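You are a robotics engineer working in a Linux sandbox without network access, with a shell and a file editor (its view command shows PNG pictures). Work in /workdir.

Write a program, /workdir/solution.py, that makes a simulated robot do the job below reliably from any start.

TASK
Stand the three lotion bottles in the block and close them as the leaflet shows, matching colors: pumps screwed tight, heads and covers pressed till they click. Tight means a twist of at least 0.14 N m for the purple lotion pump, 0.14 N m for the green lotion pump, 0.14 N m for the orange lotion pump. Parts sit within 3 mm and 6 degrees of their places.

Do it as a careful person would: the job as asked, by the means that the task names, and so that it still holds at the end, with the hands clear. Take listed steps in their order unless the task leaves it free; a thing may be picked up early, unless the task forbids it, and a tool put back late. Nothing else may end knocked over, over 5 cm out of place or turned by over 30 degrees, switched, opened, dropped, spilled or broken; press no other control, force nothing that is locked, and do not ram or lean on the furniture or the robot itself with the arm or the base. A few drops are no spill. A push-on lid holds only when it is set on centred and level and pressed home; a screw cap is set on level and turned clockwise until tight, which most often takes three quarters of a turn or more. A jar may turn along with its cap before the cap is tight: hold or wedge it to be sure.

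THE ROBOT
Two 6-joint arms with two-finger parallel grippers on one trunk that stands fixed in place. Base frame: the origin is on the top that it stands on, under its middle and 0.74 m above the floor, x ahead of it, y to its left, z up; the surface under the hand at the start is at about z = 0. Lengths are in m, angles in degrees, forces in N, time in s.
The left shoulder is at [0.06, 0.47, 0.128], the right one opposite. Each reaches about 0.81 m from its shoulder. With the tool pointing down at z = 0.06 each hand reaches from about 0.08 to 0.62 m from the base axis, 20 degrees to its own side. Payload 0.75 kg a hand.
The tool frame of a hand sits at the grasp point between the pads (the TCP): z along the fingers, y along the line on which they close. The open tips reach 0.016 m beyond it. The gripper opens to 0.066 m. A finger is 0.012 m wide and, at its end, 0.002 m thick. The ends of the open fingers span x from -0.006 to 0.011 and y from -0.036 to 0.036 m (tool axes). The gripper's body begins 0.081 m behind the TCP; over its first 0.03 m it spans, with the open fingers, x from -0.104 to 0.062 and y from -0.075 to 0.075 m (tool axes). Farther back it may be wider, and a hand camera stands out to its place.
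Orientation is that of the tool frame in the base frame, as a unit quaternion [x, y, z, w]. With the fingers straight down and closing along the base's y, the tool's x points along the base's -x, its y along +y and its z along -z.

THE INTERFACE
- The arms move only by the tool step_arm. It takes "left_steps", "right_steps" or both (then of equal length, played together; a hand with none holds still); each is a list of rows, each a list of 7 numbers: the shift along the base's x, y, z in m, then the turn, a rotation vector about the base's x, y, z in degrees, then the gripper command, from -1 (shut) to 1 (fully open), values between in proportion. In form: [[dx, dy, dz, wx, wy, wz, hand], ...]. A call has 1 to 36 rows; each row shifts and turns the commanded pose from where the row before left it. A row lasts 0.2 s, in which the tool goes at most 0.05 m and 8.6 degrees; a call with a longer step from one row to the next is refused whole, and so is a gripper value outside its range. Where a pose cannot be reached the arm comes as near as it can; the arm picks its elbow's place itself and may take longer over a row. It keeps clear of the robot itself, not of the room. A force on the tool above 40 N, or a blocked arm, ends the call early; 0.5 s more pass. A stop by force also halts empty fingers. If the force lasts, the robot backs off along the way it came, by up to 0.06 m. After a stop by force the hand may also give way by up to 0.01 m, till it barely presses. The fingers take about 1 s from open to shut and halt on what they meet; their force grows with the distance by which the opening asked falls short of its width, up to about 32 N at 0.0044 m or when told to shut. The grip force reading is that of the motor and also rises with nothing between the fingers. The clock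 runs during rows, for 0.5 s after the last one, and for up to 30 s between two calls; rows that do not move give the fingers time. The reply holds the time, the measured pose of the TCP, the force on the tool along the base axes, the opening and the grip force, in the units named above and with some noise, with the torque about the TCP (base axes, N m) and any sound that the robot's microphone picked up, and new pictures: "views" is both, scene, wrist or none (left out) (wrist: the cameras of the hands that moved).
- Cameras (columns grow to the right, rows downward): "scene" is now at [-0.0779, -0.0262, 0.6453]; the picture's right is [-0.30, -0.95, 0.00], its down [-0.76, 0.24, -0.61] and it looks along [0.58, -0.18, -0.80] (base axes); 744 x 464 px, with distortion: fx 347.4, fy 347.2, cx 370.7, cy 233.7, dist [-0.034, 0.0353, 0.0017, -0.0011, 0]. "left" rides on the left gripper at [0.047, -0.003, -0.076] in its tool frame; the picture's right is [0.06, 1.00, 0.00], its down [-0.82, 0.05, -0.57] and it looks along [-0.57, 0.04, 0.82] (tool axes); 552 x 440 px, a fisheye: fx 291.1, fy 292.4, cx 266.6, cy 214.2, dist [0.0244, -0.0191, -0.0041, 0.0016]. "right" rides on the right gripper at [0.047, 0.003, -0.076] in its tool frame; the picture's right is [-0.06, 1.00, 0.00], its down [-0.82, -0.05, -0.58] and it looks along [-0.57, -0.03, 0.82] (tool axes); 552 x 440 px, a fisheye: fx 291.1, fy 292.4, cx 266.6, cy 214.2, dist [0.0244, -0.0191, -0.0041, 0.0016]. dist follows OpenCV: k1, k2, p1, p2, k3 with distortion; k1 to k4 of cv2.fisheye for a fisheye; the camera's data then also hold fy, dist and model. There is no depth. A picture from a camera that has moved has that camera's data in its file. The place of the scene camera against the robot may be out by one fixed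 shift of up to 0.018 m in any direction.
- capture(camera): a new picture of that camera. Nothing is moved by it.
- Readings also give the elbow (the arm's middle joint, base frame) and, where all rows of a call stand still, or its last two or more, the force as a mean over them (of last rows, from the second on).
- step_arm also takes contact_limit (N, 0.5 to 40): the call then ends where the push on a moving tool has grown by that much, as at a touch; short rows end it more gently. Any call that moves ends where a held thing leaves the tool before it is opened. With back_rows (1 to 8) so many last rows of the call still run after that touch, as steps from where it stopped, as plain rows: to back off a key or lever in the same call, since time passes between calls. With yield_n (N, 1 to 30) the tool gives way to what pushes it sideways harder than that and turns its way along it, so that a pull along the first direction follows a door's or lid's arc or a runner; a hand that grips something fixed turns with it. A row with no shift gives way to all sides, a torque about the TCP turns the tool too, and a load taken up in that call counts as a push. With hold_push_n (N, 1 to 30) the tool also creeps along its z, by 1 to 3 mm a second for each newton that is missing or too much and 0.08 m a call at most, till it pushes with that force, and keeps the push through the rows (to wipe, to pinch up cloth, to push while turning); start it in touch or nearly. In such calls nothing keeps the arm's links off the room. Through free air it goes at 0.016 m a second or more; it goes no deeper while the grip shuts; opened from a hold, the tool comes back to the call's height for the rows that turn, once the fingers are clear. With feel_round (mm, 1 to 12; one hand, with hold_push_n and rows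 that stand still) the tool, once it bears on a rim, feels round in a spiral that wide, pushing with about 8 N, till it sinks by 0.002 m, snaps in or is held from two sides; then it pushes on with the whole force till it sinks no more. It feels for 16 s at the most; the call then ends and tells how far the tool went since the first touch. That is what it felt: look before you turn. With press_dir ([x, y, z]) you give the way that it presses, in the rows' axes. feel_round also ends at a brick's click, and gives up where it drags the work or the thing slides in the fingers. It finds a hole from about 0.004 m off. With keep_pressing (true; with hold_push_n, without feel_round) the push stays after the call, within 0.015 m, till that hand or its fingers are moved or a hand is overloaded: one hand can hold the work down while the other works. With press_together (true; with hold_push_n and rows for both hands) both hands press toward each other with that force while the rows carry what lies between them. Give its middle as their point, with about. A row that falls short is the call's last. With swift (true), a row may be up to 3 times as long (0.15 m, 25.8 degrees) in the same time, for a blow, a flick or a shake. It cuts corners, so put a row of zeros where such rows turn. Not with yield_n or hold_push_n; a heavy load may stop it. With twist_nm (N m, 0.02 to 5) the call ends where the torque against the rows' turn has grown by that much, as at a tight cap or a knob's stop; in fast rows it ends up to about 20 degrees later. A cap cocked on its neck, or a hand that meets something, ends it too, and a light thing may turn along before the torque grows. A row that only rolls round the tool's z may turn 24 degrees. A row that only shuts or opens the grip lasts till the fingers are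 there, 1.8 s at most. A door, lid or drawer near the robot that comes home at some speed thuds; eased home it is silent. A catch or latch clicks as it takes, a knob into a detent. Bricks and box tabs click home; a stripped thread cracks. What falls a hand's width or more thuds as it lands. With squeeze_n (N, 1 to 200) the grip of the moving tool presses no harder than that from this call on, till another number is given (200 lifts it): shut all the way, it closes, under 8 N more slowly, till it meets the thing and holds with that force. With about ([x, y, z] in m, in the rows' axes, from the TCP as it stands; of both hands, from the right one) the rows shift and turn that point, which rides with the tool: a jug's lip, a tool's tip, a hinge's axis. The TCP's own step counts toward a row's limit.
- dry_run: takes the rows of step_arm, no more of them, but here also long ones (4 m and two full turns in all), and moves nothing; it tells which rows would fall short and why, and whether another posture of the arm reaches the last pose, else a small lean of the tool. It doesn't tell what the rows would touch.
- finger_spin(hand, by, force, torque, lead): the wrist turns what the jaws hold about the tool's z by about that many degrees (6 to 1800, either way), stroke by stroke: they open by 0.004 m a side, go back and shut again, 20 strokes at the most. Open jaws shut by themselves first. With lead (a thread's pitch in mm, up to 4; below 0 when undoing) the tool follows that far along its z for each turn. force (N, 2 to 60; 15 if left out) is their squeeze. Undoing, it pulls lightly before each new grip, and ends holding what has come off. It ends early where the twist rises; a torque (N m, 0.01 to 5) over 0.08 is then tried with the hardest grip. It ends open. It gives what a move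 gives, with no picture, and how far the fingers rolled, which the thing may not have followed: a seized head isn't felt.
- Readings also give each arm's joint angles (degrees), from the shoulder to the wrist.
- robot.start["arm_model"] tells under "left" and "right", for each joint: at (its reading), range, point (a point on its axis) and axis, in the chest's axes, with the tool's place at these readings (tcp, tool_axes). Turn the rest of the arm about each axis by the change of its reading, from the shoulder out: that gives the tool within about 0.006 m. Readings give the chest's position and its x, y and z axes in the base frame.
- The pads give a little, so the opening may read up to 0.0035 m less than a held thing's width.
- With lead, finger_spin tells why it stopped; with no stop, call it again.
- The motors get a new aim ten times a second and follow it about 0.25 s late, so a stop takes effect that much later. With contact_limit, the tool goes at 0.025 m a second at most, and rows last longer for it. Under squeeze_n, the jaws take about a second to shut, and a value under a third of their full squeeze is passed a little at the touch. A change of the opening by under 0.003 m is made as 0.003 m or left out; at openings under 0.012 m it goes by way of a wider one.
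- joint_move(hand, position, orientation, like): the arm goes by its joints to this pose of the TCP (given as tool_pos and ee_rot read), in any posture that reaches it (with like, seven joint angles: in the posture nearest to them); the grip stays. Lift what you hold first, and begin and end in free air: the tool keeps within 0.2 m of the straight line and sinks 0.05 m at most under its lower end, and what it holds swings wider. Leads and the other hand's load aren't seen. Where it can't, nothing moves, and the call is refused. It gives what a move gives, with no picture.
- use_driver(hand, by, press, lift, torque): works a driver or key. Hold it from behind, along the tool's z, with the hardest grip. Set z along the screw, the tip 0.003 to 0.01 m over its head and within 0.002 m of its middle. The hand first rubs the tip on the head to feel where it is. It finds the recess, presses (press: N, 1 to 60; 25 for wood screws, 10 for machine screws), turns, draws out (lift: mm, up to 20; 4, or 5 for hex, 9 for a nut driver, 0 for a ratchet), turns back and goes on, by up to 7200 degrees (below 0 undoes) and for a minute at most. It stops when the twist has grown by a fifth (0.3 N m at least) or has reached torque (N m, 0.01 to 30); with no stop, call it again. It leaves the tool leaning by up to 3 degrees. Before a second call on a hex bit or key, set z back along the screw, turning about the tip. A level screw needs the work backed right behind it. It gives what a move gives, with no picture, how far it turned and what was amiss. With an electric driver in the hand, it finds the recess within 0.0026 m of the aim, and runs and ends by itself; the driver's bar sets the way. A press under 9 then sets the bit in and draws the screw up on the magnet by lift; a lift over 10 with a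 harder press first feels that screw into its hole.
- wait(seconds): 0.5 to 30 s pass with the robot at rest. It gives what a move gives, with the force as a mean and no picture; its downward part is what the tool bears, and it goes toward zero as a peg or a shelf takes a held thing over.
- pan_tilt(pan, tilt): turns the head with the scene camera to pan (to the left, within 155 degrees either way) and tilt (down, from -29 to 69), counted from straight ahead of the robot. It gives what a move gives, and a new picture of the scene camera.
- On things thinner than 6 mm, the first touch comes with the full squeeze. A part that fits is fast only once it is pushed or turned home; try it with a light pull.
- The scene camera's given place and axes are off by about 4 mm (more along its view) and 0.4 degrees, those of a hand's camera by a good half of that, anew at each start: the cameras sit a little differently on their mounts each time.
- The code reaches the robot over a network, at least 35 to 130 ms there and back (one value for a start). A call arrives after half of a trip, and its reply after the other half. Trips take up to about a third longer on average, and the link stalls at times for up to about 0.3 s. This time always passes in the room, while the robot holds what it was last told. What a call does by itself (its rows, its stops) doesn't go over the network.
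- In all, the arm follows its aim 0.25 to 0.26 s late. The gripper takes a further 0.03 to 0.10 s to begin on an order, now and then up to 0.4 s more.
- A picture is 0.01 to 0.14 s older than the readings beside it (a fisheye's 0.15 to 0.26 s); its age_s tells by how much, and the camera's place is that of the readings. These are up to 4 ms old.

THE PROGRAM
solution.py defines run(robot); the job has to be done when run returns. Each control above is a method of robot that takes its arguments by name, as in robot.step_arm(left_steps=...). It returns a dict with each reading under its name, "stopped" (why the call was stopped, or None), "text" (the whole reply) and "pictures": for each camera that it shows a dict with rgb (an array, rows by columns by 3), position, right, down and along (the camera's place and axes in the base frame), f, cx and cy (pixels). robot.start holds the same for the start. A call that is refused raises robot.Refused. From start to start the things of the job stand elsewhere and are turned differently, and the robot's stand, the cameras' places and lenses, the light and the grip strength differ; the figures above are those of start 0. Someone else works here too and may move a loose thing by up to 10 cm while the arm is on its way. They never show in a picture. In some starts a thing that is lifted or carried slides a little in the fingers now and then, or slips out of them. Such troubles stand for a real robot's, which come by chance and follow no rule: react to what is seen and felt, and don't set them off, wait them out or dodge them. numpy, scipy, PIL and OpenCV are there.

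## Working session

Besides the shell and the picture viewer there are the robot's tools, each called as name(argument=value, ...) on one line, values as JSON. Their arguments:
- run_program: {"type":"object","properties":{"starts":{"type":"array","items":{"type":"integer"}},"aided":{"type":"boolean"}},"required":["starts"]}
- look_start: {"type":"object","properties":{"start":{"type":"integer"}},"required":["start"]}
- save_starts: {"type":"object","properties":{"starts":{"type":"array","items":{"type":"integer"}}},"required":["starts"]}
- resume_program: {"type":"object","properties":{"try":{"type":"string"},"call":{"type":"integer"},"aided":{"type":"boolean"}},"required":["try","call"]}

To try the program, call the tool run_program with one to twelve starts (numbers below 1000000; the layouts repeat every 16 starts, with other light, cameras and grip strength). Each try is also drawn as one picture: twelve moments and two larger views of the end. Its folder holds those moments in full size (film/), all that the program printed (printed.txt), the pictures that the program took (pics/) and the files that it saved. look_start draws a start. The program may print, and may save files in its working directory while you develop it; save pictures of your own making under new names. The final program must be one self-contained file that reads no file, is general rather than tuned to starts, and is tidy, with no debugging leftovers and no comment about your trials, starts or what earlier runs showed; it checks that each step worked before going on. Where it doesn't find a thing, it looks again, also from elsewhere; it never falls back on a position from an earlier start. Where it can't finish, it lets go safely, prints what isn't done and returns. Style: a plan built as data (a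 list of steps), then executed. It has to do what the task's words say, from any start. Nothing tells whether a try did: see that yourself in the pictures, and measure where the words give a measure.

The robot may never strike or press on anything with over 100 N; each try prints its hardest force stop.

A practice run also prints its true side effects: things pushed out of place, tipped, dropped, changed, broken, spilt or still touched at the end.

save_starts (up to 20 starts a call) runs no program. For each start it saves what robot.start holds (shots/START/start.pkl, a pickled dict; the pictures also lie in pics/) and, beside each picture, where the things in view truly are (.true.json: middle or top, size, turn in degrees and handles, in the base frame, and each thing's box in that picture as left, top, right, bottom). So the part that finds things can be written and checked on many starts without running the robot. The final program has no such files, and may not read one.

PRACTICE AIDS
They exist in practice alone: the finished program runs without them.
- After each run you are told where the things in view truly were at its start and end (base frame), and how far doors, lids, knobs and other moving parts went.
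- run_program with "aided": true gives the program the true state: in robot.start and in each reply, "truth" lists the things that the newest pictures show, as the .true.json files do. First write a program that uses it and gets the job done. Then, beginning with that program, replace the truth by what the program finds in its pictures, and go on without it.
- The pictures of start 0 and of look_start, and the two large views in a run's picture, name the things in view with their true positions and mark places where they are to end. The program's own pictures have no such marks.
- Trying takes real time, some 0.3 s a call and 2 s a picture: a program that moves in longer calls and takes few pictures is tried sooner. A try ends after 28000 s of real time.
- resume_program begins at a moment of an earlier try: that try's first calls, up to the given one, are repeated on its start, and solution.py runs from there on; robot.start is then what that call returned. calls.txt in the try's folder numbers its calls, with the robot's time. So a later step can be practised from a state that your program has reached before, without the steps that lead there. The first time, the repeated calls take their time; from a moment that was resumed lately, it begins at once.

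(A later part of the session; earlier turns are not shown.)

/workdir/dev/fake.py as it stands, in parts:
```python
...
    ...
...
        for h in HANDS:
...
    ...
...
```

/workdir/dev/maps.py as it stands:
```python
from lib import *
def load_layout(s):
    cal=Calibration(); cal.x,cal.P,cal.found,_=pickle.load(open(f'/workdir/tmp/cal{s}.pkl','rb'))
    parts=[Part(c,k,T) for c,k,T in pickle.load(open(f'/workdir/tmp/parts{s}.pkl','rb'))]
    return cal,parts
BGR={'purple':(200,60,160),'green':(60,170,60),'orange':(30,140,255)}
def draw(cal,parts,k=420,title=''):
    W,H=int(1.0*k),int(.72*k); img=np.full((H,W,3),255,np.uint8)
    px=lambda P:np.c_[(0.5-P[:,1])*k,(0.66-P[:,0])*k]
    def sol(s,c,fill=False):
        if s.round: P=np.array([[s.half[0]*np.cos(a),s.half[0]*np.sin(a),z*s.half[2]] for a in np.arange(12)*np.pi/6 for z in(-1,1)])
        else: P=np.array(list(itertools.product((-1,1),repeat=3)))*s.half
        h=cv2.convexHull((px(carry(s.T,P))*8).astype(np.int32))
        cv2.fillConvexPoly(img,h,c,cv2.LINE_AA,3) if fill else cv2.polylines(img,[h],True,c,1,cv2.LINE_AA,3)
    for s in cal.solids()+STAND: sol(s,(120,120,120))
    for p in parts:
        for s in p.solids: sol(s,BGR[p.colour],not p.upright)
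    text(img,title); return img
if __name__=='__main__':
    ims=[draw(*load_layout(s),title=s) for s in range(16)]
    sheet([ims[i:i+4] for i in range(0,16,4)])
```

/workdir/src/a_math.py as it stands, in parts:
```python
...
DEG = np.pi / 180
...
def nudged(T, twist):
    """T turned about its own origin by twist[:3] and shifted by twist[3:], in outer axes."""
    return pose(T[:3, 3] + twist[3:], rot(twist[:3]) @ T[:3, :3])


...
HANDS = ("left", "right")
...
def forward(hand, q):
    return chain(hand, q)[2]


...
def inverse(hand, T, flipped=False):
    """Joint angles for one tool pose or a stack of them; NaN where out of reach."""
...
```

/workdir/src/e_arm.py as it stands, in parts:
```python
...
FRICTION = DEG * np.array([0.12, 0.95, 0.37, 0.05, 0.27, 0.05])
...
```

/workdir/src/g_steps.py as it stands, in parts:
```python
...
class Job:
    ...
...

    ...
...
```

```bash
    def starts(self):
        """The part's present pose, with each way out that is free."""
        T = self.part.T
        if self.shape.round and abs(T[2, 2]) < 0.95:
            T = T @ pose(turn=rot(Z * np.arctan2(T[2, 1], T[2, 0])))
        allowed = min(ball_gaps(T[None], self.shape.balls, self.obstacles)[0], 0.001) - 0.0015

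        def free(*corners):
            shifts = np.vstack([np.linspace(a, b, 12) for a, b in zip((0 * Z, *corners), corners)])
            return ball_gaps(np.array([shifted(T, s) for s in shifts]), self.shape.balls, self.obstacles).min() > allowed

        if self.part.upright or free(0.09 * Z):
            return [Site(T, np.array([max(0.035, self.part.upright * (0.003 - self.shape.bottom)) * Z]))]
        sites = []
        for turn in ANGLES[::6]:
            slides = [rot(Z * turn) @ [slide, 0, 0.008] for slide in (0.012, 0.024, 0.036, 0.05, 0.07, 0.09, 0.11)]
            slides = [s for s in slides if free(0.008 * Z, s, s + 0.08 * Z)]
            sites += [Site(T, np.array([0.008 * Z, s, s + 0.02 * Z])) for s in slides[:2]]
        return sites

    def stations(self):
        """Free, level spots where the part may be set down, in each useful posture."""
        grid = np.array(list(itertools.product(np.arange(0.1, 0.3, 0.01), np.arange(-0.28, 0.281, 0.01), [0])))
        room = np.min([solid.distance(grid + 0.026 * Z) for solid in self.obstacles], 0)
        on_board = np.all([self.board.distance(grid + 0.03 * way) < 0 for way in (X, -X, Y, -Y)], 0)
        level = on_board | (self.board.distance(grid) > 0.04)
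        R = self.part.T[:3, :3]
        side = np.abs(R[2, :2]).argmax()
        lying = rot(Y * np.pi / 2) if self.shape.round else turn_onto(R[:, side] * np.sign(R[2, side]), Z) @ R
        postures = [] if self.part.kind == "pump" else [(np.eye(3), self.shape.half[2])]
        if self.part.kind == "pump" or not self.part.upright:
            postures.append((lying, self.shape.half[0]))
        sites = []
        for anchor, (R, height) in itertools.product(STATIONS, postures):
            i = np.where(level, np.minimum(room, 0.07) - 0.25 * norm(grid[:, :2] - anchor), -1).argmax()
            place = grid[i] + (height + BOARD_TOP * on_board[i] + 0.0004) * Z
            poses = np.array([pose(place, rot(Z * turn) @ R) for turn in ANGLES[::48 if self.shape.round and R[2, 2] > 0.5 else 4]])
            sites += [Site(T, np.array([0.035 * Z])) for T in poses[ball_gaps(poses, self.shape.balls, self.obstacles) > 0.012]]
        return sites

    def options(self, site, wanted):
        """Per hand and wanted hold: the cost of the best grasp at a site, and that grasp."""
        costs, grasps = np.full((2, len(self.holds)), np.inf), {}
        for width in set(self.widths[wanted]):
            index = np.nonzero(wanted & (self.widths == width))[0]
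            tools = site.T @ about_axis(self.shape)[::2 if abs(site.T[2, 2]) > 0.95 else 1] @ self.holds[index, None]
            rated, openings = self.rate(site, tools.reshape(-1, 4, 4), width)
            rated, openings = rated.reshape(2, *tools.shape[:2]), openings.reshape(tools.shape[:2])
            costs[:, index] = rated.min(2) + 0.3 * ~self.main[index]
            for h, i in np.argwhere(np.isfinite(costs[:, index])):
                j = rated[h, i].argmin()
                grasps[h * len(self.holds) + index[i]] = Grasp(HANDS[h], tools[i, j], width, openings[i, j], rated[h, i, j])
        return costs.ravel(), grasps

    @functools.cached_property
    def pickups(self):
        return [(site, self.options(site, self.main | (abs(site.T[2, 2]) < 0.7))) for site in self.starts()]

    @property
    def difficulty(self):
        """The cost of the easiest grasp of the part where it is."""
        return min([costs.min() for _, (costs, _) in self.pickups] + [9])

    def route(self, seat, direct=True):
        """The first leg of the cheapest route to the seat: the site to leave, the grasp, the site to go to."""
        if self.difficulty >= 9:
            raise Trouble(f"no hand can take the {self.part}")
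        sites, options = map(list, zip((seat, self.options(seat, self.main)), *self.pickups))
        starts = slice(1, len(sites))
        usable = np.isfinite([costs for costs, _ in options[starts]]).reshape(-1, len(self.holds)).any(0)
        if not direct or min((costs + options[0][0]).min() for costs, _ in options[starts]) > 1.1:
            sites += self.stations()
            options += [self.options(site, self.main | usable) for site in sites[starts.stop:]]
        costs = np.array([costs for costs, _ in options])
        legs = np.array([1 + (row + costs).min(1) for row in costs])
        legs[:, starts] = np.inf
        legs[starts, 0] += 0 if direct else np.inf
        remaining = np.r_[0, np.full(len(sites) - 1, np.inf)]
        for _ in range(3):
            remaining = np.minimum(remaining, (legs + remaining).min(1))
        totals = legs[starts] + remaining
        if not np.isfinite(totals).any():
            raise Trouble(f"there is no way to bring the {self.part} to its place")
        a, b = np.unravel_index(totals.argmin(), totals.shape)
        return sites[1 + a], options[1 + a][1][(costs[1 + a] + costs[b]).argmin()], sites[b]

    def stroke(self):
        """The hand, and the longest run of tool poses, for turning the part clockwise about its axis."""
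        site, best = Site(pose(self.part.middle), np.array([0 * Z])), (-np.inf, None, None)
        for lean in np.array([0, 5, -5, 10, -10, 18]) * DEG:
            tools = site.T @ about_axis(self.shape)[::-1] @ grasp_pose(self.shape.grips[0], 0, lean)
            ends, clear = self.rate(site, tools, self.widths[0])[0], self.gaps(tools[None], self.widths[0] + 0.016) > 0.006
            for hand, end in zip(HANDS, ends):
                cost, q = np.where(clear, self.reach(hand, tools[None]), np.inf), self.calibration.joints(hand, tools)
                for first, count in itertools.product(np.nonzero(np.isfinite(end))[0], (9, 13, 19, 25, 33)):
                    run = (first + np.arange(count)) % len(tools)
                    worth = count / 33 - cost[run].max() - 0.3 * end[first] - 3 * abs(lean)
                    if worth > best[0] and np.abs(np.diff(q[run], axis=0)).max() < 20 * DEG:
                        best = worth, hand, tools[run]
        if best[1] is None:
            raise Trouble(f"no hand can turn the {self.part}")
        return best[1:]

    def viewpoint(self, side):
        """The hand and tool pose whose camera shows the part best from the given direction."""
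        turns = [downward(yaw, lean * DEG) for yaw in ANGLES[::2] for lean in (-15, 0, 15, 30, 42)]
        tools = np.array([pose(self.part.middle - R @ (distance * SIGHT + CAMERA), R)
                          for R in turns for distance in (0.16, 0.2, 0.25)])
        eyes = carry_each(tools, CAMERA)
        clear = ball_gaps(tools, hand_balls(FULL_OPENING), self.solids + self.part.solids) > 0.02
        for solid in self.obstacles:
            clear &= ~solid.hides(self.part.middle, eyes)
        worth = unit(eyes - self.part.middle) @ side - 2 * norm(eyes - self.part.middle)
        worth = np.where(clear, worth - 0.3 * np.array([self.reach(hand, tools[None]) for hand in HANDS]), -np.inf)
        if not np.isfinite(worth).any():
            raise Trouble(f"no camera can look at the {self.part}")
        h, i = np.unravel_index(worth.argmax(), worth.shape)
        return HANDS[h], tools[i]
'''
s=s.replace('''def arm_solids(arm):
    """Cylinders that hold an arm as it stands."""
    T = arm.pose
    joints = [SHOULDER[arm.hand], elbow_of(arm.hand, arm.q), carry(T, -HAND_LENGTH * Z)]''','''def arm_solids(hand, T):
    """Solids that hold an arm whose tool is at T."""
    joints = [SHOULDER[hand], np.nan_to_num(elbow_of(hand, inverse(hand, T))), carry(T, -HAND_LENGTH * Z)]''')
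open(p,'w').write(s)
EOF
cat > src/g_steps.py <<'EOF'


# ---------------------------------------------------------------- the job

@dataclass
class Seat:
    """Where a kind of part ends, and how it gets there. All heights but the first count from that place."""
    height: float  # of its origin over the pocket's floor
    loose: float  # where it rests before it is fastened
    entry: float  # where it can catch on a rim
    clear: float  # where it is free of what is below
    lean: float  # the most that the hand may lean, in degrees
    push: float  # the force with which it is set on
    base: str  # the part that it goes on


SEATS = {"bottle": Seat(0.035, 0.0, 0.0238, 0.038, 46, 5, None),
         "pump": Seat(0.07955, 0.005, 0.01475, 0.085, 61, 5, "bottle"),
         "head": Seat(0.1093, 0.002, 0.0065, 0.026, 46, 14, "pump"),
         "cover": Seat(0.1058, 0.002, 0.006, 0.042, 46, 14, "head")}
RECIPE = (("bottle", ("place",)), ("pump", ("place", "screw")), ("head", ("place", "press")), ("cover", ("place", "press")))
PITCH, TWIST, MOST_PRESS = 0.003, 0.2, 32
TRIES = 6

PARK = (0.30, 0.42, 0.25, 0, 0)
SURVEY = ((0.22, 0.28, 0.22, -25, 0), (0.36, 0.36, 0.19, -90, 12), (0.47, 0.27, 0.19, -140, -12),
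          (0.42, 0.12, 0.19, -175, -15), (0.40, 0.16, 0.19, -15, -8), (0.25, 0.04, 0.19, 35, -10),
          (0.30, 0.14, 0.20, 75, -10), (0.12, 0.16, 0.20, 80, 0), (0.15, 0.12, 0.21, -75, 10),
          (0.25, 0.26, 0.20, -178, -5))
UNSEEN = box((0.3, 0, 0), (0.32, 0.45, 0.145))


def mirrored(hand, x, y, z, yaw, lean):
    """A tool pose given for the left arm, for either arm."""
    return pose((x, -SIDE[hand] * y, z), downward(-SIDE[hand] * yaw * DEG, lean * DEG))


@dataclass
class Hold:
    """A part in a hand; `grip` is its pose in the tool's axes."""
    arm: Arm
    part: Part
    grip: np.ndarray
    width: float


@dataclass
class Step:
    action: str
    part: Part


class Job:
    def __init__(self, robot):
        self.link, self.calibration = Link(robot), Calibration()
        self.arms = {hand: Arm(self.link, hand, self.calibration) for hand in HANDS}
        self.parts = {(colour, kind): Part(colour, kind) for kind in SHAPES for colour in COLOURS}
        self.hold, self.chance = None, np.random.default_rng(0)

    # ------------------------------------------------------------ what stands where

    def other(self, arm):
        return next(a for a in self.arms.values() if a is not arm)

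    def base(self, part):
        return self.parts.get((part.colour, SEATS[part.kind].base))

    def seat_pose(self, part, above=0.0):
        return self.calibration.place("block") @ pose(POCKETS[part.colour] + (SEATS[part.kind].height + above) * Z)

    def seat(self, part):
        seat = SEATS[part.kind]
        return Site(self.seat_pose(part, seat.loose), np.array([(seat.clear - seat.loose) * Z]), seat.lean * DEG, True)

    def over_seat(self, part):
        """How high the part stands over its final place; infinite if it is anywhere else."""
        if part.T is None:
            return np.inf
        miss = inv(self.seat_pose(part)) @ part.T
        straight = miss[2, 2] > np.cos(9 * DEG) and (part.shape.round or miss[0, 0] > np.cos(6 * DEG))
        return miss[2, 3] if straight and norm(miss[:2, 3]) < 0.004 and miss[2, 3] > -0.004 else np.inf

    def is_set_on(self, part):
        seat = SEATS[part.kind]
        return self.over_seat(part) < (seat.loose + seat.entry) / 2

    def part_solids(self, *without):
        return [s for part in self.parts.values() if part not in without for s in part.solids]

    def solids(self, *without):
        return self.calibration.solids() + self.part_solids(*without)

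    def planner(self, part, extra=()):
        obstacles = [*self.calibration.solids(["block", "rack", "leaflet"]), *self.part_solids(part), *STAND, *WALLS, *extra]
        parked = {hand: arm_solids(other, mirrored(other, *PARK)) for hand, other in zip(HANDS, HANDS[::-1])}
        return Planner(self.calibration, part, obstacles, parked, self.chance if part.failures else None)

    # ------------------------------------------------------------ moving and looking

    def travel(self, arm, T, extra=()):
        """Takes the hand, with what it holds, through free air to T."""
        balls, held = hand_balls(round(max(arm.opening, arm.width), 3)), []
        if self.hold and self.hold.arm is arm:
            held, own = [self.hold.part], self.hold.part.shape.balls
            balls = np.vstack([balls, np.c_[carry(self.hold.grip, own[:, :3]), own[:, 3]]])
        other = self.other(arm)
        solids = [TABLE, *STAND, *WALLS, *self.solids(*held), *arm_solids(other.hand, other.pose), *extra]
        path = free_path(arm, arm.joints(T), balls, solids)
        if path is None:
            raise Trouble(f"the {arm.hand} arm has no free way")
        arm.follow(path)

    def park(self, arm, extra=()):
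        T = mirrored(arm.hand, *PARK)
        if norm(arm.pose[:3, 3] - T[:3, 3]) > 0.03:
            arm.opening = min(arm.opening, arm.width)
            self.travel(arm, T, extra)

    def call_in(self, hand):
        """The arm of this hand, with the other one out of its way."""
        self.park(self.other(self.arms[hand]))
        return self.arms[hand]

    def look(self, arm):
        """Takes a picture with the arm's camera and refines the calibration by it."""
        view = View(arm.hand, arm.send(views="wrist")["pictures"][arm.hand], arm.q)
        view.T = self.calibration.camera(view)
        view.mask_fingers(arm.pose, arm.width)
        view.screens = arm_solids(self.other(arm).hand, self.other(arm).pose)
        if self.hold:
            self.hold.part.T = arm.pose @ self.hold.grip
        self.calibration.drift(arm.hand)
        view.met = self.calibration.update(view, self.part_solids())
        view.to_arm = self.calibration.camera(view) @ inv(view.T)
        self.calibration.balance(view)
        for part in self.parts.values():
            if part.done:
                part.T = self.seat_pose(part)
        return view

    def refit(self, part, view, prior):
        """Corrects the part's pose by a picture; the part has to be there if that place is in sight."""
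        solids = self.solids(part)
        if (outline(part.shape, part.T, view, solids)[:, 9] == 0).sum() >= 12:
            T, quality = fit(part, part.T, [view], solids, prior)
            self.note("refit", part, T, quality)
            if quality < 0.35:
                raise Trouble(f"the {part} is not where it should be")
            part.T = T

    def check_hold(self, view):
        """Measures how the part sits in the fingers. Returns how far it has slid, at its ends."""
        hold, part = self.hold, self.hold.part
        if abs(hold.arm.width + 0.001 - hold.width) > 0.004:
            raise Trouble(f"the {part} is not in the fingers")
        tool = inv(view.to_arm) @ hold.arm.pose
        prior, pads = spread((1.5, 12, 1.5), (0.006, 0.0008, 0.006), tool[:3, :3]), pose((PAD_MIDDLE, 0, 0.01))
        T, quality = fit(part, tool @ hold.grip, [view], [], prior)
        if quality < 0.5:
            slides = [pads @ pose(shift, rot(Y * turn * DEG)) @ inv(pads) for turn in (0, -15, 15, -35, 35)
                      for shift in 0.007 * np.array([0 * Z, Z, X, -X])]
            T, quality = max((fit(part, tool @ slide @ hold.grip, [view], [], prior) for slide in slides), key=lambda f: f[1])
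        self.note("hold", part, T, quality, tool @ hold.grip)
        if quality < 0.3:
            raise Trouble(f"the {part} cannot be made out in the fingers")
        ends = np.outer([part.shape.bottom, part.shape.top], Z)
        before, hold.grip = hold.grip, inv(tool) @ T
        return norm(carry(hold.grip, ends) - carry(before, ends)).max()

    def look_at(self, part, side):
        hand, tool = self.planner(part).viewpoint(side)
        arm = self.call_in(hand)
        arm.opening = FULL_OPENING
        self.travel(arm, tool)
        return self.look(arm)

    def survey(self):
        """Looks over the whole table, first with the head and then with each hand, and finds everything."""
        for arm in self.arms.values():
            self.park(arm, [UNSEEN])
        overview = View("scene", self.link.call("pan_tilt", pan=4, tilt=54)["pictures"]["scene"])
        self.calibration.balance(overview)
        for name in FIXTURES:
            if not self.calibration.confirm_fixture(overview, name) and not self.calibration.find_fixture(overview, name):
                raise Trouble(f"the {name} was not found")
        views = [overview]
        for arm in self.arms.values():
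            arm.opening = FULL_OPENING
            for stop in SURVEY:
                with contextlib.suppress(Trouble):
                    self.travel(arm, mirrored(arm.hand, *stop), [UNSEEN])
                    views.append(self.look(arm))
            self.park(arm, [UNSEEN])
        for view in views:
            self.calibration.update(view, keep=False)
            self.calibration.balance(view)
        self.find_all(views)

    def find_all(self, views):
        """Confirms the parts that were known, and searches for the others."""
        lost = []
        for part in self.parts.values():
            if part.T is None or not (self.is_covered(part) or self.confirm(part, views)):
                part.T, part.done = None, False
                lost.append(part)
        find_parts(lost, views, self.solids())
        for part in (p for p in lost if p.T is not None):
            faces = [-Z, Z] if part.shape.round else [-X, X, -Y, Y]
            for side in [part.T[:3, :3] @ face for face in faces]:
                if orient(part, views, self.solids(part)) < 0.6 and side[2] > -0.5:
                    with contextlib.suppress(Trouble):
                        views.append(self.look_at(part, side))
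            self.note("found", part, part.T, part.quality, orient(part, views, self.solids(part)))

    def is_covered(self, part):
        cover = self.parts[part.colour, "cover"]
        return part.kind == "head" and part.done and np.isfinite(self.over_seat(cover))

    def confirm(self, part, views):
        """Whether the part is still about where it was last; refines its pose."""
        solids = self.solids(part)
        T, quality = fit(part, self.seat_pose(part) if part.done else part.T, best_views(part.middle, views, solids, 6),
                         solids, spread(8, 0.006))
        self.note("confirm", part, T, quality)
        part.T = T
        part.done &= self.is_set_on(part)
        return quality > 0.5

    # ------------------------------------------------------------ handling

    def reach_for(self, arm, part, tool, opening):
        """Brings the open hand around the part, correcting by a last look. Returns the correction."""
        arm.opening = opening
        self.travel(arm, withdrawn(part.shape, tool))
        view, before = self.look(arm), part.T
        self.refit(part, view, spread((0.7, 0.7, 5) if part.upright else (2, 2, 5), (0.003, 0.003, 0.001)))
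        correction = view.to_arm @ part.T @ inv(before)
        near, tool = withdrawn(part.shape, correction @ tool, 0.6), correction @ tool
        arm.move(near)
        arm.settle(near, 0.0015, 0.003, 2)
        arm.move(withdrawn(part.shape, tool, 0.04), 0.005)
        arm.settle(tool, 0.001, 0.0012)
        return correction

    def grip(self, arm, part, width):
        arm.set_jaws(0, squeeze_n=part.shape.squeeze)
        if abs(arm.width + 0.001 - width) > 0.003:
            raise Trouble(f"the fingers did not close on the {part} as they should")

    def pick(self, part, site, grasp):
        arm = self.call_in(grasp.hand)
        part.T = site.T
        self.reach_for(arm, part, grasp.tool, grasp.opening)
        self.grip(arm, part, grasp.width)
        tool = arm.pose
        grip = inv(tool) @ part.T
        grip[1, 3] -= carry(grip, grip[:3, 2] @ (PAD_MIDDLE * X + 0.01 * Z - grip[:3, 3]) * Z)[1]
        self.hold = Hold(arm, part, grip, grasp.width)
        for shift in site.way_out:
            arm.move(shifted(tool, shift), 0.006)
        self.check_hold(self.look(arm))

    def carry_to(self, site):
        """Takes the held part to above a site. Returns how to leave it there, and the view from above."""
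        hold = self.hold
        for _ in range(3):
            release = self.planner(hold.part).release(hold, site)
            if not np.isfinite(release.cost):
                break
            placed = release.tool @ hold.grip
            self.travel(hold.arm, shifted(release.tool, site.way_out[-1]))
            view = self.look(hold.arm)
            if self.check_hold(view) < 0.005:
                release.tool = placed @ inv(hold.grip)
                return release, view
        raise Trouble(f"the {hold.part} sits badly in the fingers")

    def lower(self, tool, above):
        """Goes straight down to a height over a tool pose, and arrives there going down."""
        arm = self.hold.arm
        arm.move(shifted(arm.pose, (tool[:3, 3] - arm.pose[:3, 3]) * [1, 1, 0]) if False else pose((*tool[:2, 3], arm.pose[2, 3] - 0.002), tool[:3, :3]))
        arm.move(shifted(tool, (above + 0.006) * Z), 0.006)
        arm.settle(shifted(tool, (above + 0.005) * Z), 0.0006, 0.0015)
        arm.move(shifted(tool, above * Z), 0.002)

    def let_go(self, opening):
        """Opens the hand, draws it back and sees where the part has come to rest."""
        arm, part = self.hold.arm, self.hold.part
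        part.T, tool = arm.pose @ self.hold.grip, arm.pose
        arm.set_jaws(opening)
        self.hold = None
        arm.move(withdrawn(part.shape, tool))
        return self.look(arm)

    def set_down(self, site):
        part = self.hold.part
        release, _ = self.carry_to(site)
        self.lower(release.tool, 0.0)
        placed = release.tool @ self.hold.grip
        view = self.let_go(release.opening)
        part.T = placed
        self.refit(part, view, spread((2, 2, 8), (0.006, 0.006, 0.001)))

    def set_on(self, site):
        """Puts the held part into its pocket, or onto the part below it, feeling for the fit."""
        arm, part = self.hold.arm, self.hold.part
        seat, base = SEATS[part.kind], self.base(part)
        for _ in range(3):
            release, view = self.carry_to(site)
            target = self.seat_pose(part, seat.loose)
            if base:
                self.refit(base, view, spread(0.5, (0.001, 0.001, 0.0005)))
                target = shifted(target, (base.middle - self.seat_pose(base)[:3, 3]) * [1, 1, 0])
            tool = view.to_arm @ target @ inv(site.T) @ release.tool
            self.lower(tool, seat.entry - seat.loose + 0.002)
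            snaps = self.link.snaps
            reply = arm.push(seat.push, feel_round=3)
            clicked = self.link.snaps > snaps
            self.note("felt", part, arm.pose, 0, tool, reply)
            if clicked or arm.pose[2, 3] - tool[2, 3] < (seat.entry - seat.loose) / 2:
                break
            arm.move(shifted(arm.pose, site.way_out[-1] - (seat.entry - seat.loose) * Z), 0.006)
        else:
            raise Trouble(f"the {part} does not go in")
        view = self.let_go(release.opening)
        part.T = self.seat_pose(part, 0 if clicked else seat.loose)
        self.refit(part, view, spread(2, (0.001, 0.001, 0.006)))
        if not self.is_set_on(part):
            raise Trouble(f"the {part} does not sit right")
        part.done = clicked or base is None

    def recover(self):
        """Sets down what a hand holds, and takes both hands out of the way."""
        hold = self.hold
        if hold and hold.arm.width > 0.002:
            with contextlib.suppress(Trouble):
                self.put_away(hold)
        self.hold = None
        for arm in self.arms.values():
            with contextlib.suppress(Trouble):
                if arm.opening == 0 and arm.width > 0.002:
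                    arm.set_jaws(min(arm.width + 0.012, FULL_OPENING))
                if arm.pose[2, 3] < 0.17:
                    arm.move(arm.pose @ pose(-0.04 * Z))

    def put_away(self, hold):
        planner = self.planner(hold.part)
        release = min((planner.release(hold, site) for site in planner.stations()), key=lambda r: r.cost, default=None)
        if release is None or not np.isfinite(release.cost):
            raise Trouble(f"there is no room for the {hold.part}")
        self.travel(hold.arm, shifted(release.tool, 0.035 * Z))
        hold.arm.move(release.tool, 0.003, may_stop=True)
        self.let_go(release.opening)

    # ------------------------------------------------------------ the steps of the plan

    def set_aside(self, part):
        """Moves a part to a free spot while it can still be reached."""
        start, grasp, site = self.planner(part).route(self.seat(part), direct=False)
        self.pick(part, start, grasp)
        self.set_down(site)

    def place(self, part):
        for _ in range(5):
            if self.is_set_on(part):
                part.done |= part.kind == "bottle"
                return
            start, grasp, site = self.planner(part).route(self.seat(part))
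            self.pick(part, start, grasp)
            (self.set_on if site.seat else self.set_down)(site)
        raise Trouble(f"the {part} did not get to its place")

    def screw(self, part):
        """Turns the pump clockwise, stroke by stroke, until it resists twice with the full twist."""
        hand, tools = self.planner(part).stroke()
        arm, width = self.call_in(hand), part.shape.grips[0][2]
        start = part.middle
        self.reach_for(arm, part, tools[0], width + 0.016)
        tools[:, :3, 3] += carry(arm.pose @ inv(tools[0]), start) * 0 + part.middle - start
        room, turned, resisted = self.over_seat(part), 0.0, False
        angles = np.arange(len(tools)) * (ANGLES[1] - ANGLES[0])
        while turned < 7 * np.pi:
            path = tools.copy()
            path[:, 2, 3] -= np.minimum(PITCH * (turned + angles) / (2 * np.pi), max(room, 0))
            self.grip(arm, part, width)
            reply = arm.trace(path[1:], may_stop=True, twist_nm=TWIST)
            reached = norm(arm.pose[:3, 0] - path[:, :3, 0]).argmin()
            turned += angles[reached]
            self.note("stroke", part, arm.pose, angles[reached] / DEG, path[reached], reply)
            arm.set_jaws(width + 0.016)
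            path[:, 2, 3] = path[reached, 2, 3]
            arm.trace(path[reached::-1])
            if resisted and reply["stopped"] and angles[reached] < 30 * DEG:
                break
            resisted = bool(reply["stopped"])
            arm.settle(path[0], 0.0008, 0.0015)
        arm.move(withdrawn(part.shape, path[0]))
        part.T = self.seat_pose(part)
        self.refit(part, self.look(arm), spread(1, (0.0007, 0.0007, 0.006)))
        if not resisted or self.over_seat(part) > 0.0025:
            raise Trouble(f"the {part} is not screwed down")
        part.done = True

    def press(self, part):
        """Presses on the part with shut fingers, harder each time, until it clicks."""
        if part.done:
            return
        site = Site(pose(part.middle), np.array([0.02 * Z]), 31 * DEG, True)
        tips = np.array([grasp_pose((part.shape.top + 0.001, 0), 0, lean) for lean in ANGLES[20:29]])
        grasp = self.planner(part).choose(site, (site.T @ about_axis(part.shape) @ tips[:, None]).reshape(-1, 4, 4), 0)
        if not np.isfinite(grasp.cost):
            raise Trouble(f"no hand can press the {part}")
        arm, snaps = self.call_in(grasp.hand), self.link.snaps
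        arm.opening = 0
        self.travel(arm, shifted(grasp.tool, 0.025 * Z))
        self.lower_arm(arm, grasp.tool, 0.002)
        for force in (15, 23, MOST_PRESS):
            if self.link.snaps == snaps:
                self.note("press", part, arm.pose, force, grasp.tool, arm.push(force, 12))
        arm.move(shifted(arm.pose, 0.04 * Z))
        arm.set_jaws(FULL_OPENING)
        if self.link.snaps == snaps:
            raise Trouble(f"the {part} did not click")
        part.done = True

    def note(self, *things):
        pass

    # ------------------------------------------------------------ the plan

    def in_the_way(self):
        """The loose parts that will be much harder to take once the bottles stand in the block."""
        bottles = [p for p in self.parts.values() if p.kind == "bottle" and not p.done]
        standing = [s.placed(self.seat_pose(p)) for p in bottles for s in p.shape.solids]
        near = [p for p in self.parts.values() if p.kind != "bottle" and not p.done and p.T is not None
                and any(s.distance(p.middle) < 0.1 for s in standing)]
        return [p for p in near if self.planner(p, standing).difficulty > max(self.planner(p).difficulty + 0.4, 0.9)]

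    def plan(self):
        """The steps that are left, in the leaflet's order; within a kind, the easiest part goes first."""
        steps = [Step("set_aside", part) for part in self.in_the_way() if part.failures < 2]
        for kind, actions in RECIPE:
            parts = [p for p in self.parts.values() if p.kind == kind and not p.done and p.failures < TRIES]
            parts.sort(key=lambda p: (p.failures, 9 if p.T is None else self.planner(p).difficulty))
            steps += [Step(action, part) for part in parts for action in actions]
        return steps

    def execute(self, steps):
        for step in steps:
            base = self.base(step.part)
            if step.action != "set_aside" and base and not base.done:
                continue
            try:
                if step.part.T is None:
                    raise Trouble(f"the {step.part} was not found")
                self.note("step", step.part, step.action)
                getattr(self, step.action)(step.part)
            except Trouble:
                step.part.failures += 1
                raise

    def work(self):
        for _ in range(3 * TRIES):
            try:
                self.survey()
                self.execute(self.plan())
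                break
            except Trouble as trouble:
                print(f"Looking again: {trouble}.")
                self.recover()
        for arm in self.arms.values():
            with contextlib.suppress(Trouble):
                self.park(arm)
        left = [str(part) for part in self.parts.values() if not part.done]
        print("Not done: " + ", ".join(left) + "." if left else "All three bottles are closed.")


def run(robot):
    Job(robot).work()
EOF
python3 - <<'EOF'
p='src/g_steps.py'; s=open(p).read()
old=s[s.index('    def lower(self'):s.index('    def let_go')]
new='''    def lower(self, arm, tool, above):
        """Goes straight down to a height over a tool pose, and arrives there going down."""
        arm.move(pose((*tool[:2, 3], arm.pose[2, 3] - 0.003), tool[:3, :3]), 0.003)
        arm.move(shifted(tool, (above + 0.006) * Z), 0.006)
        arm.settle(shifted(tool, (above + 0.005) * Z), 0.0006, 0.0015)
        arm.move(shifted(tool, above * Z), 0.002)

'''
s=s.replace(old,new).replace('self.lower(release.tool, 0.0)','self.lower(self.hold.arm, release.tool, 0.0)').replace('self.lower(tool, seat','self.lower(arm, tool, seat').replace('self.lower_arm(','self.lower(')
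s=s.replace('''        start = part.middle
        self.reach_for(arm, part, tools[0], width + 0.016)
        tools[:, :3, 3] += carry(arm.pose @ inv(tools[0]), start) * 0 + part.middle - start
''','''        middle = part.middle
        tools[:, :3, 3] += carry(self.reach_for(arm, part, tools[0], width + 0.016), middle) - middle
''')
open(p,'w').write(s)
p='src/a_math.py'; s=open(p).read()
s=s.replace('import functools','import contextlib\nimport functools'); open(p,'w').write(s)
p='src/d_parts.py'; s=open(p).read()
s=s.replace('    since: int = 0\n','    failures: int = 0\n').replace('(0.0235, 0.007, 0.007)','(0.0245, 0.006, 0.007)'); open(p,'w').write(s)
p='src/c_fixtures.py'; s=open(p).read()
s=s.replace('''    def solids(self, names=None, x=None):''','''    def drift(self, hand):
        """Allows for the play in an arm's joints, and for nudges to block and rack, between two pictures."""
        joints = self.START[hand] + np.arange(6)
        self.P[joints, joints] += (0.02 * DEG) ** 2
        for name in ("block", "rack"):
            self.loosen(name, 0.0003, 0.1 * DEG)

    def solids(self, names=None, x=None):''')
s=s.replace('''    def find_fixture(self, view, name):''','''    def confirm_fixture(self, view, name):
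        """Whether the overview shows a known fixture about where it was."""
        if name not in self.found or name == "leaflet":
            return name in self.found
        if name != "board":
            self.loosen(name, 0.002, DEG)
        return self.update(view, keep=False)[name].mean() > 0.45

    def find_fixture(self, view, name):''')
open(p,'w').write(s)
EOF
cat > dev/tail.py <<'EOF'


# ---- dev only
import pickle as _pickle, traceback as _tb, time as _time
_OUT = None
class _Rec:
    def __init__(s, robot):
        s.r = robot; s.Refused = robot.Refused; s.start = robot.start; s.log = [("start", {}, s.strip(robot.start))]
    def strip(s, r):
        r = dict(r); r["pictures"] = {c: {k: v for k, v in p.items() if k != "rgb"} for c, p in (r.get("pictures") or {}).items()}; return r
    def __getattr__(s, name):
        def f(**kw):
            try: r = getattr(s.r, name)(**kw)
            except s.r.Refused as e:
                s.log.append((name, kw, {"refused": str(e)})); raise
            s.log.append((name, kw, s.strip(r)))
            if len(s.log) % 100 == 0: s.save()
            return r
        return f
    def save(s): _pickle.dump(s.log, open("log.pkl", "wb"))
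_run = run
def run(robot):
    global _OUT
    rec = _Rec(robot); _OUT = open("dbg.txt", "w", buffering=1)
    install_notes(_OUT, lambda: len(rec.log) - 1)
    try: _run(rec)
    except Exception: _tb.print_exc(); _tb.print_exc(file=_OUT)
    finally: rec.save(); print("cpu %.0f calls %d" % (_time.process_time(), len(rec.log)))
EOF
cat > dev/notes.py <<'EOF'


def install_notes(out, count, keep=None):
    import builtins
    def f(v, k=1e3): return "[" + " ".join("%.1f" % x for x in np.asarray(v) * k) + "]"
    def tw(A, B): t = twist_between(A, B); return f(t[3:]) + f(t[:3], 1 / DEG)
    def say(*a): builtins.print(count(), *a, file=out)
    def note(self, what, part, *a):
        if keep: keep(self, what, part, *a)
        t = "t%.0f" % self.link.state["time"]
        if what == "step": say(t, "=====", a[0], part)
        elif what in ("refit", "confirm"): say(what, part, "q%.2f" % a[1], tw(part.T, a[0]))
        elif what == "found": say(what, part, "q%.2f m%.1f" % (a[1], a[2]), f(part.middle), "tilt %.0f" % (np.arccos(min(part.T[2, 2], 1)) / DEG))
        elif what == "hold": R = pose(turn=self.hold.arm.pose[:3, :3].T); say(what, part, "q%.2f" % a[1], "tool axes", tw(R @ a[2], R @ a[0]), "w%.1f" % (self.hold.arm.width * 1e3))
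        else:
            r = a[3]; h = [h for h in HANDS if norm(self.arms[h].pose[:3, 3] - a[0][:3, 3]) < .03][0]
            say(t, what, part, "%.0f" % a[1], tw(a[2], a[0]), "F", r[h + "_force"], "T", r[h + "_torque"], "heard", r.get("heard"), "|", str(r["stopped"])[:150])
    Job.note = note
    def wrapm(cls, name, after):
        old = getattr(cls, "_" + name, None) or getattr(cls, name); setattr(cls, "_" + name, old)
        def g(self, *a, **k):
            n = count()
            try: r = old(self, *a, **k)
            except Trouble as e:
                say("   trouble in", name, ":", e); raise
            after(self, r, count() - n, *a, **k); return r
        setattr(cls, name, g)
    L = lambda T: "%.0f" % (np.sign(-T[2, 0]) * np.arccos(min(1, -T[2, 2])) / DEG)
    wrapm(Arm, "settle", lambda s, r, n, T, *a, **k: say("   settle", n, tw(T, s.pose)))
    wrapm(Arm, "move", lambda s, r, n, T, *a, **k: say("   move", tw(T, s.pose), r[s.hand + "_force"]))
    wrapm(Job, "travel", lambda s, r, n, arm, T, *a, **k: say("   travel", arm.hand, f(T[:3, 3]), tw(T, arm.pose)))
    wrapm(Job, "look", lambda s, v, n, arm: say("   look", int(v.aligned), " ".join("%s %d/%d" % (k[:2], m.sum(), len(m)) for k, m in v.met.items() if len(m)), "stray", tw(arm.pose, v.to_arm @ arm.pose)))
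    wrapm(Planner, "route", lambda s, r, n, *a, **k: say("route", s.part, r[1].hand, "lean", L(r[1].tool), "w%.0f o%.0f c%.2f" % (r[1].width * 1e3, r[1].opening * 1e3, r[1].cost), "slide" * (len(r[0].way_out) > 1), "-> seat" if r[2].seat else "-> " + f(r[2].T[:3, 3]) + " up%.0f" % r[2].T[2, 2]))
    wrapm(Job, "carry_to", lambda s, r, n, site: say("release lean", L(r[0].tool), "c%.2f" % r[0].cost, "q", f(s.hold.arm.q, 1 / DEG)))
    wrapm(Job, "execute", lambda *a, **k: None); wrapm(Job, "survey", lambda *a, **k: None)
EOF
sed -i 's#|| cat dev/tail.py#|| cat dev/notes.py dev/tail.py#' build.sh && ./build.sh
cat > dev/fake.py <<'EOF'
"""kinematic dry run of the job: no vision, perfect arms"""
from maps import *
exec(open('/workdir/dev/notes.py').read())
class Robot:
    class Refused(Exception): pass
    def __init__(s,cal):
        s.T={h:forward(h,cal.joints(h,mirrored(h,*PARK))) for h in HANDS}; s.w={h:.066 for h in HANDS}; s.n=0; s.t=0; s.turned=0; s.start=s.state()
    def state(s,**k):
        r=dict(time=s.t,stopped=None,text='',**{}); 
        for h in HANDS:
            r.update({h+'_tool_pos':s.T[h][:3,3],h+'_ee_rot':Rotation.from_matrix(s.T[h][:3,:3]).as_quat(),h+'_joint angles':np.insert(inverse(h,s.T[h]),2,0)/DEG,h+'_gripper_width':s.w[h],h+'_force':0,h+'_torque':0})
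        r.update(k); return r
    def step_arm(s,**k):
        h='left' if 'left_steps' in k else 'right'; s.n+=1; s.t+=.5; j=s.job
        for w in k[h+'_steps']:
            s.T[h]=nudged(s.T[h],np.r_[np.array(w[3:6])*DEG,w[:3]]); s.t+=.2
            if 'twist_nm' in k:
                s.turned+=abs(w[5])
                if s.turned>650: return s.state(stopped='twist')
        o=(w[6]+1)/2*.066; s.w[h]=o if o>0 else s.width-.001
        if 'feel_round' in k:
            se=SEATS[j.hold.part.kind]; s.T[h]=shifted(s.T[h],-Z*(se.entry-se.loose+.002)); s.turned=0; return s.state(stopped='felt',heard='snap' if j.hold.part.kind=='cover' else None)
        return s.state(heard='snap' if 'hold_push_n' in k else None)
sag=lambda h,q:0*q; FRICTION=np.zeros(6)
class V: to_arm=np.eye(4); aligned=True; met={}
class Fake(Job):
    def look(s,arm):
        for p in s.parts.values():
            if p.done: p.T=s.seat_pose(p)
        if s.hold: s.hold.part.T=arm.pose@s.hold.grip
        return V()
    def refit(s,*a): pass
    def check_hold(s,v): return 0
    def survey(s): pass
    def grip(s,arm,part,w): s.link.robot.width=w; Job.grip(s,arm,part,w)
def go(n):
    cal,parts=load_layout(n); R=Robot(cal); j=R.job=Fake(R); j.calibration=cal
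    for a in j.arms.values(): a.calibration=cal
    for p in parts: j.parts[p.colour,p.kind].T=p.T
    out=open(f'/workdir/tmp/fake{n}.txt','w',buffering=1); install_notes(out,lambda:R.n); t=time.time(); print(n,end=' '); j.work()
    L=open(out.name).read().split('\n'); print('   cpu %.0f t %.0f calls %d legs %d'%(time.time()-t,R.t,R.n,sum(' route ' in l for l in L)),[l.split('=====')[1] for l in L if 'set_aside' in l],'max cost',max(float(l.split(' c')[-1].split()[0]) for l in L if ' route ' in l),flush=True)
if __name__=='__main__':
    for n in map(int,sys.argv[1:]): go(n)
EOF
cd dev && export OMP_NUM_THREADS=1 OPENBLAS_NUM_THREADS=1 && (timeout 250 python3 fake.py 13 0 > ../tmp/o1 2>&1 & timeout 250 python3 fake.py 8 > ../tmp/o2 2>&1; wait); cat ../tmp/o1 ../tmp/o2
```

```text
1947 solution.py
13 Looking again: the hand could not be brought into place.
Looking again: the hand could not be brought into place.
Looking again: the hand could not be brought into place.
Looking again: the hand could not be brought into place.
Looking again: the hand could not be brought into place.
Looking again: the hand could not be brought into place.
Looking again: the hand could not be brought into place.
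Looking again: the hand could not be brought into place.
Looking again: the hand could not be brought into place.
Looking again: the hand could not be brought into place.
Looking again: no hand can take the green pump.
Looking again: the hand could not be brought into place.
Looking again: no hand can take the green pump.
Looking again: the hand could not be brought into place.
Looking again: no hand can take the green pump.
Looking again: the hand could not be brought into place.
Looking again: no hand can take the green pump.
Looking again: the hand could not be brought into place.
Not done: purple bottle, purple pump, green pump, orange pump, purple head, green head, orange head, purple cover, green cover, orange cover.
Traceback (most recent call last):
  File "/workdir/dev/fake.py", line 43, in <module>
    for n in map(int,sys.argv[1:]): go(n)
                                    ~~^^^
  File "/workdir/dev/fake.py", line 41, in go
    L=open(out.name).read().split('\n'); print('   cpu %.0f t %.0f calls %d legs %d'%(time.time()-t,R.t,R.n,sum(' route ' in l for l in L)),[l.split('=====')[1] for l in L if 'set_aside' in l],'max cost',max(float(l.split(' c')[-1].split()[0]) for l in L if ' route ' in l),flush=True)
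                                                                                                                                                                                                            ~~~^^^^^^^^^^^^^^^^^^^^^^^^^^^^^^^^^^^^^^^^^^^^^^^^^^^^^^^^^^^^^^^^^^
  File "/workdir/dev/fake.py", line 41, in <genexpr>
    L=open(out.name).read().split('\n'); print('   cpu %.0f t %.0f calls %d legs %d'%(time.time()-t,R.t,R.n,sum(' route ' in l for l in L)),[l.split('=====')[1] for l in L if 'set_aside' in l],'max cost',max(float(l.split(' c')[-1].split()[0]) for l in L if ' route ' in l),flush=True)
                                                                                                                                                                                                                ~~~~~^^^^^^^^^^^^^^^^^^^^^^^^^^^^^^
ValueError: could not convert string to float: 'an'
8 Looking again: the hand could not be brought into place.
Looking again: the hand could not be brought into place.
Looking again: the left arm has no free way.
Looking again: the hand could not be brought into place.
Looking again: the hand could not be brought into place.
Looking again: the left arm has no free way.
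Looking again: the hand could not be brought into place.
Looking again: the hand could not be brought into place.
Looking again: the left arm has no free way.
Looking again: the hand could not be brought into place.
Looking again: the hand could not be brought into place.
Looking again: the left arm has no free way.
Looking again: the hand could not be brought into place.
Looking again: the left arm has no free way.
Looking again: the hand could not be brought into place.
Looking again: the left arm has no free way.
Looking again: the hand could not be brought into place.
Looking again: the hand could not be brought into place.
Not done: purple bottle, green bottle, purple pump, green pump, orange pump, purple head, green head, orange head, purple cover, green cover, orange cover.
   cpu 49 t 301 calls 153 legs 19 [] max cost 1.24
```

```bash
cd /workdir && wc -l src/*; head -20 tmp/fake13.txt
```

```text
  140 src/a_math.py
  175 src/b_camera.py
  315 src/c_fixtures.py
  293 src/d_parts.py
  130 src/e_arm.py
  354 src/f_plan.py
  477 src/g_steps.py
 1884 total
0 t0 ===== place purple bottle
0 route purple bottle left lean 0 w42 o60 c0.04  -> seat
1    travel left [437.2 204.1 127.5] [2.1 -2.7 3.7][-1.3 -0.9 -0.0]
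2    move [-2.5 1.8 -3.7][0.4 0.6 0.0] 0
4    settle 2 [-2.3 1.7 -3.6][0.4 0.6 0.0]
5    move [0.2 -0.1 0.3][-0.0 -0.0 -0.0] 0
6    settle 1 [0.0 -0.0 0.3][-0.0 -0.0 -0.0]
8    move [1.6 -1.0 19.0][-1.2 -1.7 0.0] 0
10    travel left [326.7 158.1 111.0] [-2.0 0.0 -20.1][-1.6 -2.5 -0.2]
10 release lean -0 c0.01 q [48.4 13.3 100.0 1.6 66.8 -41.1]
11    move [2.7 -0.4 3.9][-0.2 -0.1 0.2] 0
12    move [-1.1 -1.3 13.7][-1.4 -1.2 -0.2] 0
16    trouble in settle : the hand could not be brought into place
16    trouble in execute : the hand could not be brought into place
17    travel left [212.3 171.3 97.7] [0.6 -0.8 -15.2][-1.6 0.7 0.0]
18    move [0.3 0.2 0.3][0.0 -0.1 0.0] 0
20    move [1.1 -1.8 14.3][-1.8 -0.9 0.0] 0
21    move [-0.7 1.4 -0.2][0.0 0.0 -0.0] 0
21 t46 ===== place orange bottle
21 route orange bottle left lean -0 w42 o60 c0.00  -> seat
```

```bash
cd /workdir/dev && python3 - <<'EOF'
s=open('fake.py').read()
s=s.replace("s.turned=0; s.start=s.state()","s.turned=0; s.C={h:forward(h,(q:=inverse(h,s.T[h]))+sag(h,q)) for h in HANDS}; s.band=FRICTION*1.08; s.start=s.state()")
s=s.replace("s.T[h]=nudged(s.T[h],np.r_[np.array(w[3:6])*DEG,w[:3]]); s.t+=.2","""s.C[h]=nudged(s.C[h],np.r_[np.array(w[3:6])*DEG,w[:3]]); s.t+=.2; q=inverse(h,s.T[h]); c=inverse(h,s.C[h])
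            if not np.isfinite(c).all(): print('OUT OF REACH'); s.C[h]=s.T[h]; return s.state(stopped='reach')
            c=c-sag(h,c-sag(h,c)); s.T[h]=forward(h,np.clip(q,c-s.band,c+s.band))""")
s=s.replace("if s.turned>650: return","if s.turned>650: s.C[h]=s.T[h]; return").replace("s.turned=0; return s.state(stopped='felt'","s.C[h]=s.T[h]; s.turned=0; return s.state(stopped='felt'")
s=s.replace("sag=lambda h,q:0*q; FRICTION=np.zeros(6)\n","").replace("for l in L if ' route ' in l),flush","for l in L if ' route ' in l and 'trouble' not in l),flush")
s=s.replace("def survey(s): pass","def survey(s):\n        s.n=getattr(s,'n',0)+1\n        if s.n>3: raise End\n        for a in s.arms.values(): s.park(a)").replace("print(n,end=' '); j.work()","print(n,end=' ')\n    try: j.work()\n    except End: pass")
open('fake.py','w').write(s)
EOF
cat > allfake.sh <<'EOF'
export OMP_NUM_THREADS=1 OPENBLAS_NUM_THREADS=1
(timeout 550 python3 fake.py $1 > ../tmp/o1 2>&1 & timeout 550 python3 fake.py $2 > ../tmp/o2 2>&1; wait); cat ../tmp/o1 ../tmp/o2 | sed -z 's/All three bottles are closed.\n/ok/g'
EOF
bash allfake.sh "13 0" "8"
```

```text
13 ok   cpu 5 t 635 calls 259 legs 12 [] max cost 0.25
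0 Looking again: the right arm has no free way.
Looking again: the right arm has no free way.
ok   cpu 25 t 705 calls 287 legs 15 [] max cost 0.56
8 Looking again: the left arm has no free way.
Looking again: the left arm has no free way.
Looking again: the left arm has no free way.
   cpu 11 t 67 calls 29 legs 5 [] max cost 1.18
```

```bash
cd /workdir && grep -B6 "trouble in travel" tmp/fake0.txt tmp/fake8.txt | cut -c1-170 | head -40
```

```text
tmp/fake0.txt-79    travel right [474.6 -134.0 77.9] [0.4 -0.2 1.0][0.0 -0.1 -0.1]
tmp/fake0.txt-80    move [0.0 -0.2 -0.9][-0.1 0.1 0.0] 0
tmp/fake0.txt-80    settle 0 [0.0 -0.2 -0.9][-0.1 0.1 0.0]
tmp/fake0.txt-81    move [-0.0 -0.0 0.0][-0.0 -0.0 0.0] 0
tmp/fake0.txt-82    settle 1 [0.1 -0.1 0.1][-0.0 0.0 -0.1]
tmp/fake0.txt-84    move [-0.2 0.1 -0.3][-0.0 0.0 0.0] 0
tmp/fake0.txt:84    trouble in travel : the right arm has no free way
tmp/fake0.txt-84    trouble in carry_to : the right arm has no free way
tmp/fake0.txt-84    trouble in execute : the right arm has no free way
tmp/fake0.txt:84    trouble in travel : the right arm has no free way
--
tmp/fake0.txt-88    travel right [166.5 -202.2 80.4] [0.0 0.1 0.5][0.1 0.0 -0.0]
tmp/fake0.txt-89    move [-0.1 0.1 -0.0][0.0 -0.0 0.0] 0
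tmp/fake0.txt-89    settle 0 [-0.1 0.1 -0.0][0.0 -0.0 0.0]
tmp/fake0.txt-90    move [0.0 0.0 -0.0][0.0 -0.0 -0.0] 0
tmp/fake0.txt-91    settle 1 [-0.4 0.0 0.1][-0.0 0.1 -0.0]
tmp/fake0.txt-93    move [-0.1 -0.5 -0.8][-0.1 0.0 0.0] 0
tmp/fake0.txt:93    trouble in travel : the right arm has no free way
tmp/fake0.txt-93    trouble in carry_to : the right arm has no free way
tmp/fake0.txt-93    trouble in execute : the right arm has no free way
tmp/fake0.txt:93    trouble in travel : the right arm has no free way
--
tmp/fake8.txt-23    settle 1 [0.0 -0.0 0.8][-0.1 -0.0 0.0]
tmp/fake8.txt-24    move [0.1 0.0 0.0][0.0 -0.0 -0.0] 0
tmp/fake8.txt-25 t57 felt orange bottle 0 [0.5 0.3 0.0][0.0 -0.0 0.3] F 0 T 0 heard None | felt
tmp/fake8.txt-27    move [-0.3 -0.0 -1.3][0.1 0.1 -0.0] 0
tmp/fake8.txt-27 t60 ===== place green bottle
tmp/fake8.txt-27 route green bottle left lean 61 w42 o54 c0.85  -> seat
tmp/fake8.txt:27    trouble in travel : the left arm has no free way
tmp/fake8.txt-27    trouble in execute : the left arm has no free way
tmp/fake8.txt-28    move [0.1 -0.0 0.5][-0.0 -0.1 -0.0] 0
tmp/fake8.txt-29    travel left [300.0 420.0 250.0] [0.4 0.0 0.2][0.0 0.0 -0.0]
tmp/fake8.txt-29 t67 ===== place green bottle
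tmp/fake8.txt-29 route green bottle left lean 38 w42 o54 c0.57  -> [230.0 200.0 45.4] up1
tmp/fake8.txt:29    trouble in travel : the left arm has no free way
tmp/fake8.txt-29    trouble in execute : the left arm has no free way
tmp/fake8.txt-29 t67 ===== place green bottle
tmp/fake8.txt-29 route green bottle left lean 61 w42 o54 c1.18  -> seat
tmp/fake8.txt:29    trouble in travel : the left arm has no free way
```

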